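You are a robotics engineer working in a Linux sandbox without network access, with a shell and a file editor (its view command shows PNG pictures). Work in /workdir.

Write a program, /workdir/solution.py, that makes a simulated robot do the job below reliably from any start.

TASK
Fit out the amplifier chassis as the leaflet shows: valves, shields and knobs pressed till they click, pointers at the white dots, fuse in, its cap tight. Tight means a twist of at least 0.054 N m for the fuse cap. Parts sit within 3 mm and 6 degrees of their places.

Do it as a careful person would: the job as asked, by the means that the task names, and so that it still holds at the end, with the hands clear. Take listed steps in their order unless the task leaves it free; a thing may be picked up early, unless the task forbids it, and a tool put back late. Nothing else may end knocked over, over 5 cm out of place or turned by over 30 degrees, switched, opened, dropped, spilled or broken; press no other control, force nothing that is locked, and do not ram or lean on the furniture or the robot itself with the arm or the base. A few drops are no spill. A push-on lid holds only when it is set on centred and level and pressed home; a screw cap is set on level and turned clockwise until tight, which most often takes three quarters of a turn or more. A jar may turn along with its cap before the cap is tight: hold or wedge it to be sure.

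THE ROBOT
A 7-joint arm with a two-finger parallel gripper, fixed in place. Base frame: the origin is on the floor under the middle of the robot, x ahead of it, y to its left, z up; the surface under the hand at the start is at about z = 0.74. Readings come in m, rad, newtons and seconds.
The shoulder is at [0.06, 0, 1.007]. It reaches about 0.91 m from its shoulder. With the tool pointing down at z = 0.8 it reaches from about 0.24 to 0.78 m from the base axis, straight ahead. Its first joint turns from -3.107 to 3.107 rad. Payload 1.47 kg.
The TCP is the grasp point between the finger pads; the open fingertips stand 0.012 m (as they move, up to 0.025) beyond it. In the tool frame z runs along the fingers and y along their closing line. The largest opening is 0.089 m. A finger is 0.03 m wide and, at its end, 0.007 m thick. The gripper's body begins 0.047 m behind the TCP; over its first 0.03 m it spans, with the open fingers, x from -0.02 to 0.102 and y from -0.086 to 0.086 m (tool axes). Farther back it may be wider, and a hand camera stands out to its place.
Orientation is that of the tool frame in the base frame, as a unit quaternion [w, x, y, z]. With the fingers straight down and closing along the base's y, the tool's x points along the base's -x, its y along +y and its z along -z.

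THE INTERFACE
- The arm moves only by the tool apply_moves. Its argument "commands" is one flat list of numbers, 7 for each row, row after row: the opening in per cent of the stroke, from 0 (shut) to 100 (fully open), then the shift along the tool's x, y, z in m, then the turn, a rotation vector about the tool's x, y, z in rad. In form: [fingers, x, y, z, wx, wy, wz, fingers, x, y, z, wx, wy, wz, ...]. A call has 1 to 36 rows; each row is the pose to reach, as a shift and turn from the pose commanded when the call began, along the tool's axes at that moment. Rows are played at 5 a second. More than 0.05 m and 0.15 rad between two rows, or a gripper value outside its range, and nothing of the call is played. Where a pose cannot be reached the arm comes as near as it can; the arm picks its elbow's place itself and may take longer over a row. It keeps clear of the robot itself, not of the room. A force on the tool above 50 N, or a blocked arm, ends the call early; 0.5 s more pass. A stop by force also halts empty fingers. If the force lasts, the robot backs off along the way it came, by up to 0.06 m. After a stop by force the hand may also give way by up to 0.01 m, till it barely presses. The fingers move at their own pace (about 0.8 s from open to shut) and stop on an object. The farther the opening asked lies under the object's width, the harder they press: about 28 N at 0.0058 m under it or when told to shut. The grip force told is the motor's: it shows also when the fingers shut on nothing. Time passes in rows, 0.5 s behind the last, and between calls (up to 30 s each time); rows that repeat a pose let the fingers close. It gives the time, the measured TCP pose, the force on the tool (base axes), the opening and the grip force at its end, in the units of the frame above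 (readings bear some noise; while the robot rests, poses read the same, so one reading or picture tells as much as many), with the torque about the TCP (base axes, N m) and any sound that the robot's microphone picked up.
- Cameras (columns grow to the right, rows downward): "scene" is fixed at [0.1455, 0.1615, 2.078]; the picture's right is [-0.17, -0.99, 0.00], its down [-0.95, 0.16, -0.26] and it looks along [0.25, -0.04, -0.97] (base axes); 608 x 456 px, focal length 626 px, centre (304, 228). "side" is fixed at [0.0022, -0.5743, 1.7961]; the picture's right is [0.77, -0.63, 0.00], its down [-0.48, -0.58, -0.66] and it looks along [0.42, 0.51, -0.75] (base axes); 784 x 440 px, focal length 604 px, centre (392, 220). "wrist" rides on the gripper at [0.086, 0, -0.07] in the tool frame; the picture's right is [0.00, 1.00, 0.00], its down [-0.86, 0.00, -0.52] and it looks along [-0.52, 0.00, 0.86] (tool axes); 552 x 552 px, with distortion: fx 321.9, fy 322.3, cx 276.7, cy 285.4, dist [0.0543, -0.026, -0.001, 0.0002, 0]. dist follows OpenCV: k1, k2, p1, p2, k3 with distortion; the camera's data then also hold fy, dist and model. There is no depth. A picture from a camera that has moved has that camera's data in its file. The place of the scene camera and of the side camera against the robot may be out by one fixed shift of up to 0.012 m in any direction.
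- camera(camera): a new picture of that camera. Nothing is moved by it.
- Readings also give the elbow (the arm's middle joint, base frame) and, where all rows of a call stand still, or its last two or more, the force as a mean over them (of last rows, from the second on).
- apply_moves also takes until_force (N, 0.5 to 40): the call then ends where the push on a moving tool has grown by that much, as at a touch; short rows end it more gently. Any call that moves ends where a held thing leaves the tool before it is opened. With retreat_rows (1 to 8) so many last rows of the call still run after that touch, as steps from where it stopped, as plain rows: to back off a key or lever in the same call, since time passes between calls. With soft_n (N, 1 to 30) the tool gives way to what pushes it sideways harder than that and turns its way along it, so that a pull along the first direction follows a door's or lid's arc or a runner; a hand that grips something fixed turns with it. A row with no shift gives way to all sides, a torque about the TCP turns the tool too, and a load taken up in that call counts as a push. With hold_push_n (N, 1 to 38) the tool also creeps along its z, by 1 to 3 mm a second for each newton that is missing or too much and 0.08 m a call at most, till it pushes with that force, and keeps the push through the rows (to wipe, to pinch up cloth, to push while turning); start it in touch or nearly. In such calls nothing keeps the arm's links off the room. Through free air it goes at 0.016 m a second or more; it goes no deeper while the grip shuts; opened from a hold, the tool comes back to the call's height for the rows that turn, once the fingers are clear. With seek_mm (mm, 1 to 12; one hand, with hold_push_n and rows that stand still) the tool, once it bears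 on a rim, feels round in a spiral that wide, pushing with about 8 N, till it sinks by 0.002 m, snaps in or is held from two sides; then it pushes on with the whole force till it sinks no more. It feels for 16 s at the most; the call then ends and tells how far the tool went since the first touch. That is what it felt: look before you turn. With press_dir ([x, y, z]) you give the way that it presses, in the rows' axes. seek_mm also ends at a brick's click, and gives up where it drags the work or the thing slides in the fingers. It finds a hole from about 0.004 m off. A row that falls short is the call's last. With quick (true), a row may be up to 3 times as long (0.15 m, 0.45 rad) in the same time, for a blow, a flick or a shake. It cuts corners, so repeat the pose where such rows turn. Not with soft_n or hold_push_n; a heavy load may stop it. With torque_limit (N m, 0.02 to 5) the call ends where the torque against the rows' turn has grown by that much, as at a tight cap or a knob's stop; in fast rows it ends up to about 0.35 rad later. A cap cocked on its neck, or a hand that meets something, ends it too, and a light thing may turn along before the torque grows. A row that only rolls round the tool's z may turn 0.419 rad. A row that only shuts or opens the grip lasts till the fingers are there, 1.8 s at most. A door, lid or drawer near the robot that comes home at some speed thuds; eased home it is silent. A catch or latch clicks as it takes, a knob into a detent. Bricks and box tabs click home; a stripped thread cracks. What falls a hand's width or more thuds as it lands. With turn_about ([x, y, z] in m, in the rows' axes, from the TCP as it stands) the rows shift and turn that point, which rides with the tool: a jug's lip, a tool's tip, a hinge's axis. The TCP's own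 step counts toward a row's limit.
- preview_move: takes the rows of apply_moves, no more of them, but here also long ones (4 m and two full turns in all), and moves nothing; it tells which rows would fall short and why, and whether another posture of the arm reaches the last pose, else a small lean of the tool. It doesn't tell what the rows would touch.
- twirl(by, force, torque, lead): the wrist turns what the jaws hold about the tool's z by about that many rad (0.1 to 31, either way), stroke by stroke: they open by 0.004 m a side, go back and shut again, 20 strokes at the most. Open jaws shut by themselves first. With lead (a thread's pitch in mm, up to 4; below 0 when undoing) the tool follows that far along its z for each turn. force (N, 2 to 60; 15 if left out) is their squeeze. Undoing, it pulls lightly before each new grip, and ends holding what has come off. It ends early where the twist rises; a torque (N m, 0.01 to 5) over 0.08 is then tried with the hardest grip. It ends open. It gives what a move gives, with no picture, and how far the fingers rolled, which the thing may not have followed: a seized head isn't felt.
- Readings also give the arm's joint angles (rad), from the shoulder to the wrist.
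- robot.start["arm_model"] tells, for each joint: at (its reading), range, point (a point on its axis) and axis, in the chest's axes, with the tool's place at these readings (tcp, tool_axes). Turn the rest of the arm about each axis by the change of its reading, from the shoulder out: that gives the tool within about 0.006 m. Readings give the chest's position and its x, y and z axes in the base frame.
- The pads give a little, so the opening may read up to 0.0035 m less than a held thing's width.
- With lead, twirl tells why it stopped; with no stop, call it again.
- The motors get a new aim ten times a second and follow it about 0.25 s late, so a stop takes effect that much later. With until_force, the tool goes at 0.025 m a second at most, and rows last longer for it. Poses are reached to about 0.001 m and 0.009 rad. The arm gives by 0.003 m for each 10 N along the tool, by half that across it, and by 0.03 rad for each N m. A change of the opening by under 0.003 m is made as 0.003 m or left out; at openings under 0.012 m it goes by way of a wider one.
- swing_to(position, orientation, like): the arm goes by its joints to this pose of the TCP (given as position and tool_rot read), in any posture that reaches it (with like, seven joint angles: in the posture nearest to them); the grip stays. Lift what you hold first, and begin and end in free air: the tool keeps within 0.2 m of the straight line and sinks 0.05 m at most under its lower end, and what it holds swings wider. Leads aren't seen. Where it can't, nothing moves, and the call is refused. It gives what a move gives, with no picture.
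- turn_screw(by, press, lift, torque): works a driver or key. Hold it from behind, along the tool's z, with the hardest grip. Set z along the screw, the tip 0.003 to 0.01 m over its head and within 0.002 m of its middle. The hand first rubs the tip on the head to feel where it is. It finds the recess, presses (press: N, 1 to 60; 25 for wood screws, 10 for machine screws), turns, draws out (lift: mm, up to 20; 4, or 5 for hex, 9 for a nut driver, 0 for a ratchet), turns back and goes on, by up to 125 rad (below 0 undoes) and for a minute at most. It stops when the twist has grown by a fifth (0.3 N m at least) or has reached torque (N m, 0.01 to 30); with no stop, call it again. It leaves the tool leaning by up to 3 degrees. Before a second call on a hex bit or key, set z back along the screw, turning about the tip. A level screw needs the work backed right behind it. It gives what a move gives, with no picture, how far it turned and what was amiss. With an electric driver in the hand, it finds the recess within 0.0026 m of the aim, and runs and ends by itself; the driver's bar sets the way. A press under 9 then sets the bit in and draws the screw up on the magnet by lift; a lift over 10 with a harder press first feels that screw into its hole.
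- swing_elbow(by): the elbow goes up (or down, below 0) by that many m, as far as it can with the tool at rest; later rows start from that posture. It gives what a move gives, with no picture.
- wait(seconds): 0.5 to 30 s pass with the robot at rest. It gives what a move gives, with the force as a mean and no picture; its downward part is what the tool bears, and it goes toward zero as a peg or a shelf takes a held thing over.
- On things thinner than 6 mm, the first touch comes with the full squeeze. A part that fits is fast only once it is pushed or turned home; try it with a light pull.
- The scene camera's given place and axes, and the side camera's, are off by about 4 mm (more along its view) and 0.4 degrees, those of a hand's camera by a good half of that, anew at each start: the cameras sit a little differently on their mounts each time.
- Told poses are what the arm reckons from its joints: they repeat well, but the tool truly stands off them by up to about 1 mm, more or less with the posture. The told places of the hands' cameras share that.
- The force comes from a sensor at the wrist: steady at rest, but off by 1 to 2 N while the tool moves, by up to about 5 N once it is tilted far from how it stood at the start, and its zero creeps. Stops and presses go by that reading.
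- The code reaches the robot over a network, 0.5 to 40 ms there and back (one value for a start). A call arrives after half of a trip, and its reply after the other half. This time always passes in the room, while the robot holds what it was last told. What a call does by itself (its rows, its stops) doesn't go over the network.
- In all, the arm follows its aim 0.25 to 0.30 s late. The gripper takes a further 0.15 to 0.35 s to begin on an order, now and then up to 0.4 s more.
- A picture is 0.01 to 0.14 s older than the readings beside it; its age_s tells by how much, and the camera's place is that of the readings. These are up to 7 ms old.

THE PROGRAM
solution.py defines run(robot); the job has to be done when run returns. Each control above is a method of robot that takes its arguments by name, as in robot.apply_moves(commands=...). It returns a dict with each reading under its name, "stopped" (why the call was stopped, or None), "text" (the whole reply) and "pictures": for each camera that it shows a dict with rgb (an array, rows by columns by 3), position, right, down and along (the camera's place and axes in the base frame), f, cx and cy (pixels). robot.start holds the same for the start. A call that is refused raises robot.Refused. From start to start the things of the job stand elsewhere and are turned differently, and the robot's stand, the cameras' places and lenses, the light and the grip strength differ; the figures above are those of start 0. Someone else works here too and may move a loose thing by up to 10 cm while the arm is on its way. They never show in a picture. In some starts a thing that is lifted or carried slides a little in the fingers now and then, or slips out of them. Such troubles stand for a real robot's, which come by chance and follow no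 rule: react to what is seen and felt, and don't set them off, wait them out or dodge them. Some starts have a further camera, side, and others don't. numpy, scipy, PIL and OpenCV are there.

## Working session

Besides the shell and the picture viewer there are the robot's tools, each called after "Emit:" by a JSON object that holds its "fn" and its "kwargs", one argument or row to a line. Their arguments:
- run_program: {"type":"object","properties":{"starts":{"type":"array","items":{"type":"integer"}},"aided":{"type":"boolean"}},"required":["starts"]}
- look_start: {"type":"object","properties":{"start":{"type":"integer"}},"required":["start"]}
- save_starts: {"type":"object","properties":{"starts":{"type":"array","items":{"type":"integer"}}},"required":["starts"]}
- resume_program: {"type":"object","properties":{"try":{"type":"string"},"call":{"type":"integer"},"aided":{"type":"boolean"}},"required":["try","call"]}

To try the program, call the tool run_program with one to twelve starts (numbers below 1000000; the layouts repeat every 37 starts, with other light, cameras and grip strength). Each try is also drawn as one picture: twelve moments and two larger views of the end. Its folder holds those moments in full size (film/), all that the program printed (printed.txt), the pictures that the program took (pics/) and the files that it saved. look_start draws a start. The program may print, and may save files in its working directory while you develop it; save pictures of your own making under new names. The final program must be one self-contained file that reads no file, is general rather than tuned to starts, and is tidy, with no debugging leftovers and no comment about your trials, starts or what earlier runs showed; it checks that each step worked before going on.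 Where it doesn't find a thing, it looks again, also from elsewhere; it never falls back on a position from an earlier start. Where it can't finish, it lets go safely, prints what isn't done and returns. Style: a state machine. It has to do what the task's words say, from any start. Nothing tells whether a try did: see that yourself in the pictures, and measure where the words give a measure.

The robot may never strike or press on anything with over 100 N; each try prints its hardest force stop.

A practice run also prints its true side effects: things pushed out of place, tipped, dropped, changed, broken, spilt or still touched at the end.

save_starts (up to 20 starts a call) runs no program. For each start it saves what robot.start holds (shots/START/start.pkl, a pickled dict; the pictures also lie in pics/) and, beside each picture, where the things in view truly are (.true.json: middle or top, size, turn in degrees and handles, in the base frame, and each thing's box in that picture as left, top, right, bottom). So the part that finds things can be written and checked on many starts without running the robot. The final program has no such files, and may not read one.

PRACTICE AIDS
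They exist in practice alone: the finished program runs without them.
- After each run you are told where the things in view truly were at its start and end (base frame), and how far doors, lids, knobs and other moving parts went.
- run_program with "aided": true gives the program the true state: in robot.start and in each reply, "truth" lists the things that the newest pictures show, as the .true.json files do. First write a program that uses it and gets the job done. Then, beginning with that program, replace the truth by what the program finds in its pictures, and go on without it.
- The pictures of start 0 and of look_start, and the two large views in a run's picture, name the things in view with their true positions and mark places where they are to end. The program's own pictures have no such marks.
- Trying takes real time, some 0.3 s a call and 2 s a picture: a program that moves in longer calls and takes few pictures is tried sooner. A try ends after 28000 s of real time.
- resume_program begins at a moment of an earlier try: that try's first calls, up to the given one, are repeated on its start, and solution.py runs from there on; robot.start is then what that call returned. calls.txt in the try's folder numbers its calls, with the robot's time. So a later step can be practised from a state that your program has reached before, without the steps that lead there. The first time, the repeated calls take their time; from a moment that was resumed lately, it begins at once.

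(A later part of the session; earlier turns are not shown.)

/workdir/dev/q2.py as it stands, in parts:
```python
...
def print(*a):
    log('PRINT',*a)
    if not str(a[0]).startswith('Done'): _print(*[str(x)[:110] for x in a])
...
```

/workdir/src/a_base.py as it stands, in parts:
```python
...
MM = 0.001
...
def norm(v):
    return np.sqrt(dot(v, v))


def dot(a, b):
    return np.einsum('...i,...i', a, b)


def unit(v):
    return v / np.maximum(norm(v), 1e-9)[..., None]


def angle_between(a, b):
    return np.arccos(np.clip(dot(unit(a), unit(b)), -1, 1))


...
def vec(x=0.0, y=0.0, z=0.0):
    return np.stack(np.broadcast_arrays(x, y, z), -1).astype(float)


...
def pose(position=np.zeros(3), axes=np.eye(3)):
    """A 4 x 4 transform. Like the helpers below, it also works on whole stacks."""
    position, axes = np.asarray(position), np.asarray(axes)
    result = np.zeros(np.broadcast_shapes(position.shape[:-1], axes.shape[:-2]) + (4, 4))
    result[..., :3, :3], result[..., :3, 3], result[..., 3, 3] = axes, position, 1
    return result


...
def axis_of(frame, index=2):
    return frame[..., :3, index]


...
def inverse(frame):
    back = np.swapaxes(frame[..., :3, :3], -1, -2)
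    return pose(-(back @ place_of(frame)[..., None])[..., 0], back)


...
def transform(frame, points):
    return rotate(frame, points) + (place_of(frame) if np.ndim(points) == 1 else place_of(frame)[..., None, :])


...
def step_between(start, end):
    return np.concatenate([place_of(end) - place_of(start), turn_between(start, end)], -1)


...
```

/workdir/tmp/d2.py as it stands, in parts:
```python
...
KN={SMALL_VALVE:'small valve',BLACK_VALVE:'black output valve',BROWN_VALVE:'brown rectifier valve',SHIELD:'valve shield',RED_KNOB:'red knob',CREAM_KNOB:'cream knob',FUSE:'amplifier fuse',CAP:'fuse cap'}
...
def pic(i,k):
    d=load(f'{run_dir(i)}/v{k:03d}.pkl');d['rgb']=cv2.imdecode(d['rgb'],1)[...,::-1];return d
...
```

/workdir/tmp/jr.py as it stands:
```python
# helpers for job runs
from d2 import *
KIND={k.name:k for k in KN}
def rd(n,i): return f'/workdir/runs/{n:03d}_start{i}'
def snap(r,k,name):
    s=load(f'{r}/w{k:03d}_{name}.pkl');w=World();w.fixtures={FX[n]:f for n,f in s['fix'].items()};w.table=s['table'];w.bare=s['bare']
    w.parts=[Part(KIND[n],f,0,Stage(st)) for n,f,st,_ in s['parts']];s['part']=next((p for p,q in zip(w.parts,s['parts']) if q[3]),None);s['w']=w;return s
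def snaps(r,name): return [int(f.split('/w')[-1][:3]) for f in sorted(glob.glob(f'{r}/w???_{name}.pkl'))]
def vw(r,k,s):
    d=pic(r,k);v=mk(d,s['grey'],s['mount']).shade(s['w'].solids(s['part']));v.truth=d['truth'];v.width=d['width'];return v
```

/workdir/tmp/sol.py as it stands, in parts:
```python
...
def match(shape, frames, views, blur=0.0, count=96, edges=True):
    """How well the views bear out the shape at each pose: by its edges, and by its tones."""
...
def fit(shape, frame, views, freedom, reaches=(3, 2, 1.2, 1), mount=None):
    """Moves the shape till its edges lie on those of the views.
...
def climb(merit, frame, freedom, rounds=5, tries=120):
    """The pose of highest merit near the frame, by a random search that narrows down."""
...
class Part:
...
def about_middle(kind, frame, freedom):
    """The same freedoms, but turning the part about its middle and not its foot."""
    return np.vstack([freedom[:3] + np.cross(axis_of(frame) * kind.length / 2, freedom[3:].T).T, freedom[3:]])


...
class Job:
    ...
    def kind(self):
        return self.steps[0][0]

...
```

View /workdir/tmp/a.png

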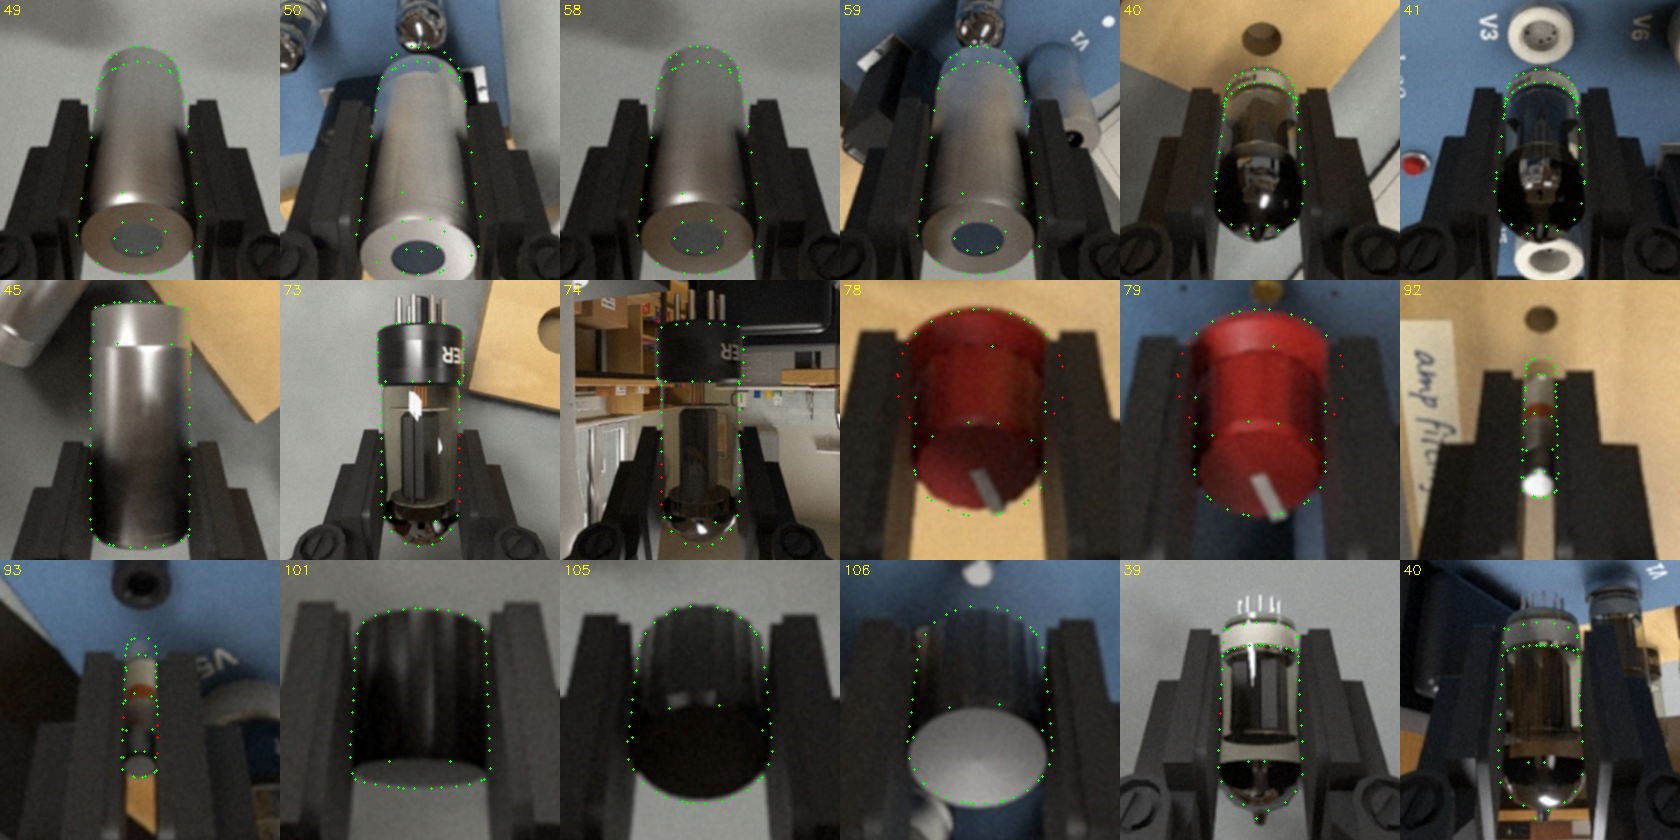

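```bash
cd /workdir/tmp; cat > h2.py <<'E'
from jr import *
def inhand(kind,f,v):
    x,y,z=v.tool[:3,:3].T;o=0*x
    fr=np.array([[*x*.003,*o],[*z*.003,*o],[*o,*y*.08]]).T
    fr=about_middle(kind,f,fr)
    g=climb(lambda F:match(kind.shape,F,[v],.0004)[0],f,fr,5,100)
    return fit(kind.shape,g,[v],fr,(2,1.2,1,1))
for r in sys.argv[1:]:
    r='/workdir/runs/'+r
    for k in snaps(r,'check_hold'):
        s=snap(r,k,'check_hold');v=vw(r,k,s);kind=s['part'].kind;G=s['grip'][0];f=v.tool@G
        g,cov=inhand(kind,f,v);R=v.tool[:3,:3];d=step_between(G,inverse(v.tool)@g)
        T=[t for t in v.truth if t['name']==KN[kind]];m=Part(kind,f).middle
        tr=(min(T,key=lambda t:norm(m-t['centre']))['centre']-m)@R*1000 if T else np.zeros(3)
        print(k,kind.name[:5],'sl%.0f'%np.degrees(angle_between(G[:3,2],-Z)),'mid',((Part(kind,g).middle-m)@R*1000)[::2].round(1),'true',tr[::2].round(1),'foot',(d[:3:2]*1000).round(1),'rot %.1f'%np.degrees(d[4]),'sd',np.sqrt(np.diag(R.T@cov[:3,:3]@R))[::2].round(4)*1000,'m',match(kind.shape,np.array([f,g]),[v])[0])
E
OMP_NUM_THREADS=1 python h2.py 012_start2 012_start24 | sed -E 's/ +/ /g'
```

```text
30 small sl0 mid [-0.2 -0. ] true [-0.9 -0.6] foot [ 0.9 -0.1] rot 2.2 sd [0.2 0.4] m [0.57 0.6 ]
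31 small sl0 mid [-0.3 -0.2] true [ 0.5 -1.2] foot [ 1.1 -0.3] rot 2.8 sd [0.2 0.4] m [0.54 0.61]
35 small sl0 mid [ 0.6 -1.4] true [-0.4 -0.8] foot [ 0.1 -1.4] rot -1.0 sd [0.2 0.4] m [0.59 0.63]
36 small sl0 mid [ 0.6 -1.5] true [ 0.4 -0.9] foot [ 1.4 -1.5] rot 1.8 sd [0.2 0.5] m [0.48 0.55]
40 small sl0 mid [ 1.1 -1.9] true [-0.3 -1.2] foot [ 0.3 -1.9] rot -1.5 sd [0.2 0.4] m [0.55 0.62]
41 small sl0 mid [-1.3 0.3] true [ 0.6 -2.2] foot [1.3 0.2] rot 5.1 sd [0.2 0.4] m [0.5 0.61]
45 shiel sl60 mid [ 0.2 -0.7] true [-0.5 -1.3] foot [ 0.9 -1.9] rot 2.5 sd [0.3 0.5] m [0.61 0.66]
49 shiel sl0 mid [-2.7 2.1] true [-0.6 -1.1] foot [-0.7 2.1] rot 3.7 sd [0.2 0.2] m [0.48 0.53]
50 shiel sl0 mid [-2.3 -2.9] true [-2.2 -4.7] foot [-0.5 -3. ] rot 3.3 sd [0.2 0.2] m [0.31 0.67]
54 shiel sl38 mid [ 2.2 -3.6] true [-0.1 -1. ] foot [-0.2 -1.9] rot -5.5 sd [0.3 0.2] m [0.44 0.45]
58 shiel sl0 mid [-2.7 2.3] true [-0.3 -0.7] foot [-0.7 2.3] rot 3.8 sd [0.2 0.3] m [0.46 0.5 ]
59 shiel sl0 mid [-1.1 1.1] true [-0.9 -0.2] foot [0.2 1.1] rot 2.4 sd [0.2 0.2] m [0.53 0.6 ]
63 brown sl0 mid [-1.7 0.4] true [-0.2 -0.5] foot [-0.9 0.4] rot 1.0 sd [0.2 0.2] m [0.37 0.49]
64 brown sl0 mid [-2.8 2.4] true [ 0.5 -1.5] foot [-4.5 2.3] rot -2.3 sd [0.3 0.3] m [0.24 0.39]
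68 black sl0 mid [-1.5 1.1] true [-0.3 -0.1] foot [-1.5 1.1] rot 0.0 sd [0.2 0.3] m [0.58 0.66]
69 black sl0 mid [-3.1 2.9] true [0.9 0.3] foot [-1. 2.9] rot 2.5 sd [0.2 0.3] m [0.57 0.57]
73 black sl60 mid [-1. 1.2] true [1.1 0.8] foot [-0.7 0.6] rot 0.9 sd [0.3 0.4] m [0.47 0.51]
74 black sl60 mid [-1.8 4.8] true [1. 0.8] foot [-3.2 7.2] rot -3.5 sd [0.4 0.6] m [0.35 0.48]
78 red k sl0 mid [-2. 3.2] true [ 0.3 -0.1] foot [-2.3 3.2] rot -1.7 sd [0.3 0.4] m [0.53 0.66]
79 red k sl0 mid [-0.7 0.7] true [-0.9 -0.2] foot [-0.9 0.7] rot -1.2 sd [0.3 0.4] m [0.57 0.62]
84 cream sl0 mid [0.1 0.5] true [ 0.2 -0.4] foot [0.9 0.5] rot 4.3 sd [0.3 0.3] m [0.58 0.68]
85 cream sl0 mid [-0.7 1.6] true [-0.3 -1. ] foot [-0.8 1.6] rot -0.5 sd [0.3 0.4] m [0.47 0.53]
92 fuse sl0 mid [-2.4 2.2] true [-0.3 0. ] foot [-2.5 2.2] rot -0.3 sd [0.7 1. ] m [0.51 0.55]
93 fuse sl0 mid [-6.2 6.4] true [-0.8 -0.2] foot [-5.3 6.4] rot 3.3 sd [0.8 1.1] m [0.4 0.49]
97 fuse sl75 mid [-1.9 2.6] true [-0.3 -0.5] foot [-1.9 2.6] rot 0.3 sd [0.2 0.3] m [0.68 0.76]
101 fuse sl30 mid [-2.3 2.5] true [ 0. -0.1] foot [-2.4 2.6] rot -0.6 sd [0.4 0.4] m [0.64 0.73]
105 fuse sl0 mid [-0.4 1.2] true [ 0.4 -0.7] foot [-1.3 1.1] rot -4.7 sd [0.2 0.3] m [0.63 0.68]
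106 fuse sl0 mid [-0.8 -0.1] true [-1.1 -0.7] foot [-0.7 -0.1] rot 0.4 sd [0.3 0.3] m [0.51 0.62]
30 small sl0 mid [-0.6 -0.5] true [-0.8 -0.7] foot [ 1.6 -0.6] rot 4.3 sd [0.2 0.3] m [0.53 0.65]
31 small sl0 mid [-1.1 -0.6] true [-0.5 -1.5] foot [ 0.7 -0.7] rot 3.5 sd [0.2 0.3] m [0.45 0.65]
35 small sl90 mid [-0.9 0.3] true [ 0.5 -0.4] foot [-0.9 0.3] rot -7.2 sd [0.3 0.2] m [0.51 0.52]
39 small sl30 mid [-1.3 2.1] true [-0.3 -0.2] foot [-0.4 1.5] rot 2.2 sd [0.5 0.4] m [0.49 0.55]
40 small sl30 mid [ 1.3 -0.2] true [0.3 0.5] foot [0.1 0.5] rot -2.7 sd [0.4 0.3] m [0.34 0.46]
44 small sl0 mid [-0.8 8.1] true [-0.2 5.9] foot [0.7 8.1] rot 2.9 sd [0.2 0.4] m [0.37 0.6 ]
45 small sl0 mid [-0.1 7.3] true [-0.1 6.5] foot [0.5 7.3] rot 1.3 sd [0.2 0.4] m [0.31 0.49]
49 small sl0 mid [ 0.8 -8.4] true [ 0.1 -8.9] foot [ 3.8 -8.6] rot 6.1 sd [0.3 0.2] m [0.32 0.58]
50 small sl0 mid [-1. -6.7] true [ 0.2 -9.1] foot [ 0.3 -6.7] rot 2.6 sd [0.2 0.3] m [0.3 0.59]
54 small sl90 mid [ 0.8 -1.6] true [ 0.2 -0.6] foot [ 0.8 -1.6] rot 0.0 sd [0.6 0.6] m [0.27 0.48]
58 small sl30 mid [ 0.8 -1.7] true [0.7 0.4] foot [-1.1 -0.7] rot -4.3 sd [0.4 0.3] m [0.54 0.56]
59 small sl30 mid [ 1.2 -0.7] true [-0. 0.] foot [ 0.7 -0.5] rot -1.2 sd [0.6 0.4] m [0.37 0.45]
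81 shiel sl90 mid [-0.4 0.4] true [ 0.5 -0.5] foot [-0.4 0.4] rot -4.1 sd [0.2 0.2] m [0.72 0.75]
85 shiel sl30 mid [ 0.3 -1.7] true [-0.3 -1. ] foot [ 0.8 -2. ] rot 1.0 sd [0.2 0.1] m [0.44 0.66]
89 shiel sl0 mid [-1.7 1.6] true [-1.2 0.2] foot [-0.4 1.5] rot 2.5 sd [0.2 0.2] m [0.48 0.56]/workdir/tmp/h2.py:15: RuntimeWarning: invalid value encountered in sqrt
  print(k,kind.name[:5],'sl%.0f'%np.degrees(angle_between(G[:3,2],-Z)),'mid',((Part(kind,g).middle-m)@R*1000)[::2].round(1),'true',tr[::2].round(1),'foot',(d[:3:2]*1000).round(1),'rot %.1f'%np.degrees(d[4]),'sd',np.sqrt(np.diag(R.T@cov[:3,:3]@R))[::2].round(4)*1000,'m',match(kind.shape,np.array([f,g]),[v])[0])
```

```bash
cd /workdir/tmp; cat > h2.py <<'E'
from jr import *
def inhand(kind,f,v):
    y=axis_of(v.tool,1);m=Part(kind,f).middle;los=unit(m-v.eye);t=np.cross(y,los);o=0*y
    fr=about_middle(kind,f,np.array([[*t*.003,*o],[*los*.0007,*o],[*o,*y*.03]]).T)
    S=np.arange(-10,10.1,.25);F=pose(t*S[:,None]*MM)@f
    g=F[np.argmax(match(kind.shape,F,[v],.0003)[0]-.004*abs(S))]
    g=fit(kind.shape,g,[v],fr,(2,1.2,1))[0]
    E=vec(z=np.array([.15,.5,.85])*kind.length);a,b=transform(f,E),transform(g,E)
    return g,dot(b-a,np.cross(y,unit(a-v.eye)))*1000
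for r in sys.argv[1:]:
    r='/workdir/runs/'+r
    for k in snaps(r,'check_hold'):
        s=snap(r,k,'check_hold');v=vw(r,k,s);kind=s['part'].kind;G=s['grip'][0];f=v.tool@G
        g,d=inhand(kind,f,v)
        print(k,kind.name[:2]+kind.name[-1],'%.0f'%np.degrees(angle_between(G[:3,2],-Z)),d.round(1),end='; ')
E
OMP_NUM_THREADS=1 python h2.py 012_start2 012_start24 | sed -E 's/ +/ /g'
```

```text
30 sme 0 [ 0.1 -0.1 -0.2]; 31 sme 0 [-0.1 -0. -0. ]; 35 sme 0 [-0.4 -0.4 -0.5]; 36 sme 0 [-0.3 -0.2 -0.1]; 40 sme 0 [-0.3 -0.4 -0.4]; 41 sme 0 [-0.3 -0.5 -0.7]; 45 shd 60 [-0.2 -0.3 -0.2]; 49 shd 0 [-0. -0.1 -0.1]; 50 shd 0 [-2.7 -3. -3.2]; 54 shd 38 [-0. -0.3 -0.4]; 58 shd 0 [0.2 0.2 0.2]; 59 shd 0 [ 0.3 0.1 -0. ]; 63 bre 0 [-0.9 -1.1 -1.2]; 64 bre 0 [-0.9 -1.1 -1.2]; 68 ble 0 [-0.8 -0.5 -0.2]; 69 ble 0 [-0.3 -0.1 0.1]; 73 ble 60 [-0.2 -0. 0.3]; 74 ble 60 [1.2 1.3 1.3]; 78 reb 0 [0.4 0.6 0.8]; 79 reb 0 [-0.2 -0. 0.1]; 84 crb 0 [0.4 0.5 0.6]; 85 crb 0 [0.4 0.4 0.5]; 92 fue 0 [-0.7 -0.4 -0.1]; 93 fue 0 [-0.6 -0.7 -0.8]; 97 fup 75 [0.2 0.3 0.5]; 101 fup 30 [0. 0.1 0.1]; 105 fup 0 [0.1 0.5 0.8]; 106 fup 0 [-0.6 -0.7 -0.7]; 30 sme 0 [-0.3 -0.7 -1. ]; 31 sme 0 [-0.7 -1.1 -1.3]; 35 sme 90 [-0.4 -0.4 -0.4]; 39 sme 30 [0.1 0.1 0.2]; 40 sme 30 [0.9 1.1 1.1]; 44 sme 0 [4. 4.5 5. ]; 45 sme 0 [4.1 4.2 4.3]; 49 sme 0 [-4.1 -4.2 -4.3]; 50 sme 0 [-4.6 -4.7 -4.8]; 54 sme 90 [-0.7 -0.8 -1. ]; 58 sme 30 [-0.3 -0.2 -0.1]; 59 sme 30 [0.7 0.7 0.8]; 81 shd 90 [0.1 0.1 0.1]; 85 shd 30 [-0.6 -1. -1.2]; 89 shd 0 [ 0.1 -0. -0.1]; 
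```

```bash
cd /workdir/runs; awk '{n=substr($1,2)+0; if(n>=565&&n<=586) print}' 012_start2/moves.txt | sed -E 's/ +/ /g; s/p\[.*q\[/q[/' | cut -c1-110 | sed -n '1,6p;17,22p'; grep -n twirl 012_start2/calls.txt | tail -3 | cut -c1-300
```

```text
c565 t981.3 q[ 0.54 -0.45 0.12 2.59 0.06 1. -1.48] []
c566 t985.4 q[ 0.53 -0.26 0.13 2.73 0.05 0.67 -1.46] []
c567 t992.6 q[ 0.35 -0.26 0.33 2.72 0.14 0.67 -0.13] ['fingers rolled: 1.396', 'strokes: 2']
c568 t995.6 q[ 0.54 -0.25 0.13 2.73 0.05 0.67 -1.46] []
c569 t1003.1 q[ 0.35 -0.27 0.32 2.73 0.13 0.67 -0.13] ['fingers rolled: 1.396', 'strokes: 2']
c570 t1006.0 q[ 0.55 -0.26 0.12 2.73 0.04 0.67 -1.45] []
c581 t1065.2 q[ 0.38 -0.26 0.29 2.72 0.12 0.67 -0.12] ['fingers rolled: 1.396', 'strokes: 2']
c582 t1068.2 q[ 0.57 -0.26 0.09 2.73 0.03 0.66 -1.45] []
c583 t1075.7 q[ 0.38 -0.26 0.29 2.73 0.12 0.67 -0.11] ['fingers rolled: 1.396', 'strokes: 2']
c584 t1078.6 q[ 0.57 -0.25 0.09 2.73 0.04 0.67 -1.46] []
c585 t1090.7 q[ 0.56 -0.25 0.11 2.72 0.04 0.67 -1.35] ['fingers rolled: 0.017', 'strokes: 2', 'stopped: the tw
c586 t1092.2 q[ 0.56 -0.34 0.1 2.68 0.05 0.8 -1.36] []
581:581 1065.2 s twirl
583:583 1075.7 s twirl
585:585 1090.7 s twirl
```

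```bash
cd /workdir/tmp; rm -f a.png; python -c "
from jr import *
cv2.imwrite('a.png',cv2.resize(pic(rd(12,2),107)['rgb'][:420,:,::-1],None,fx=1.6,fy=1.6))"
```

```text
(no output)
```

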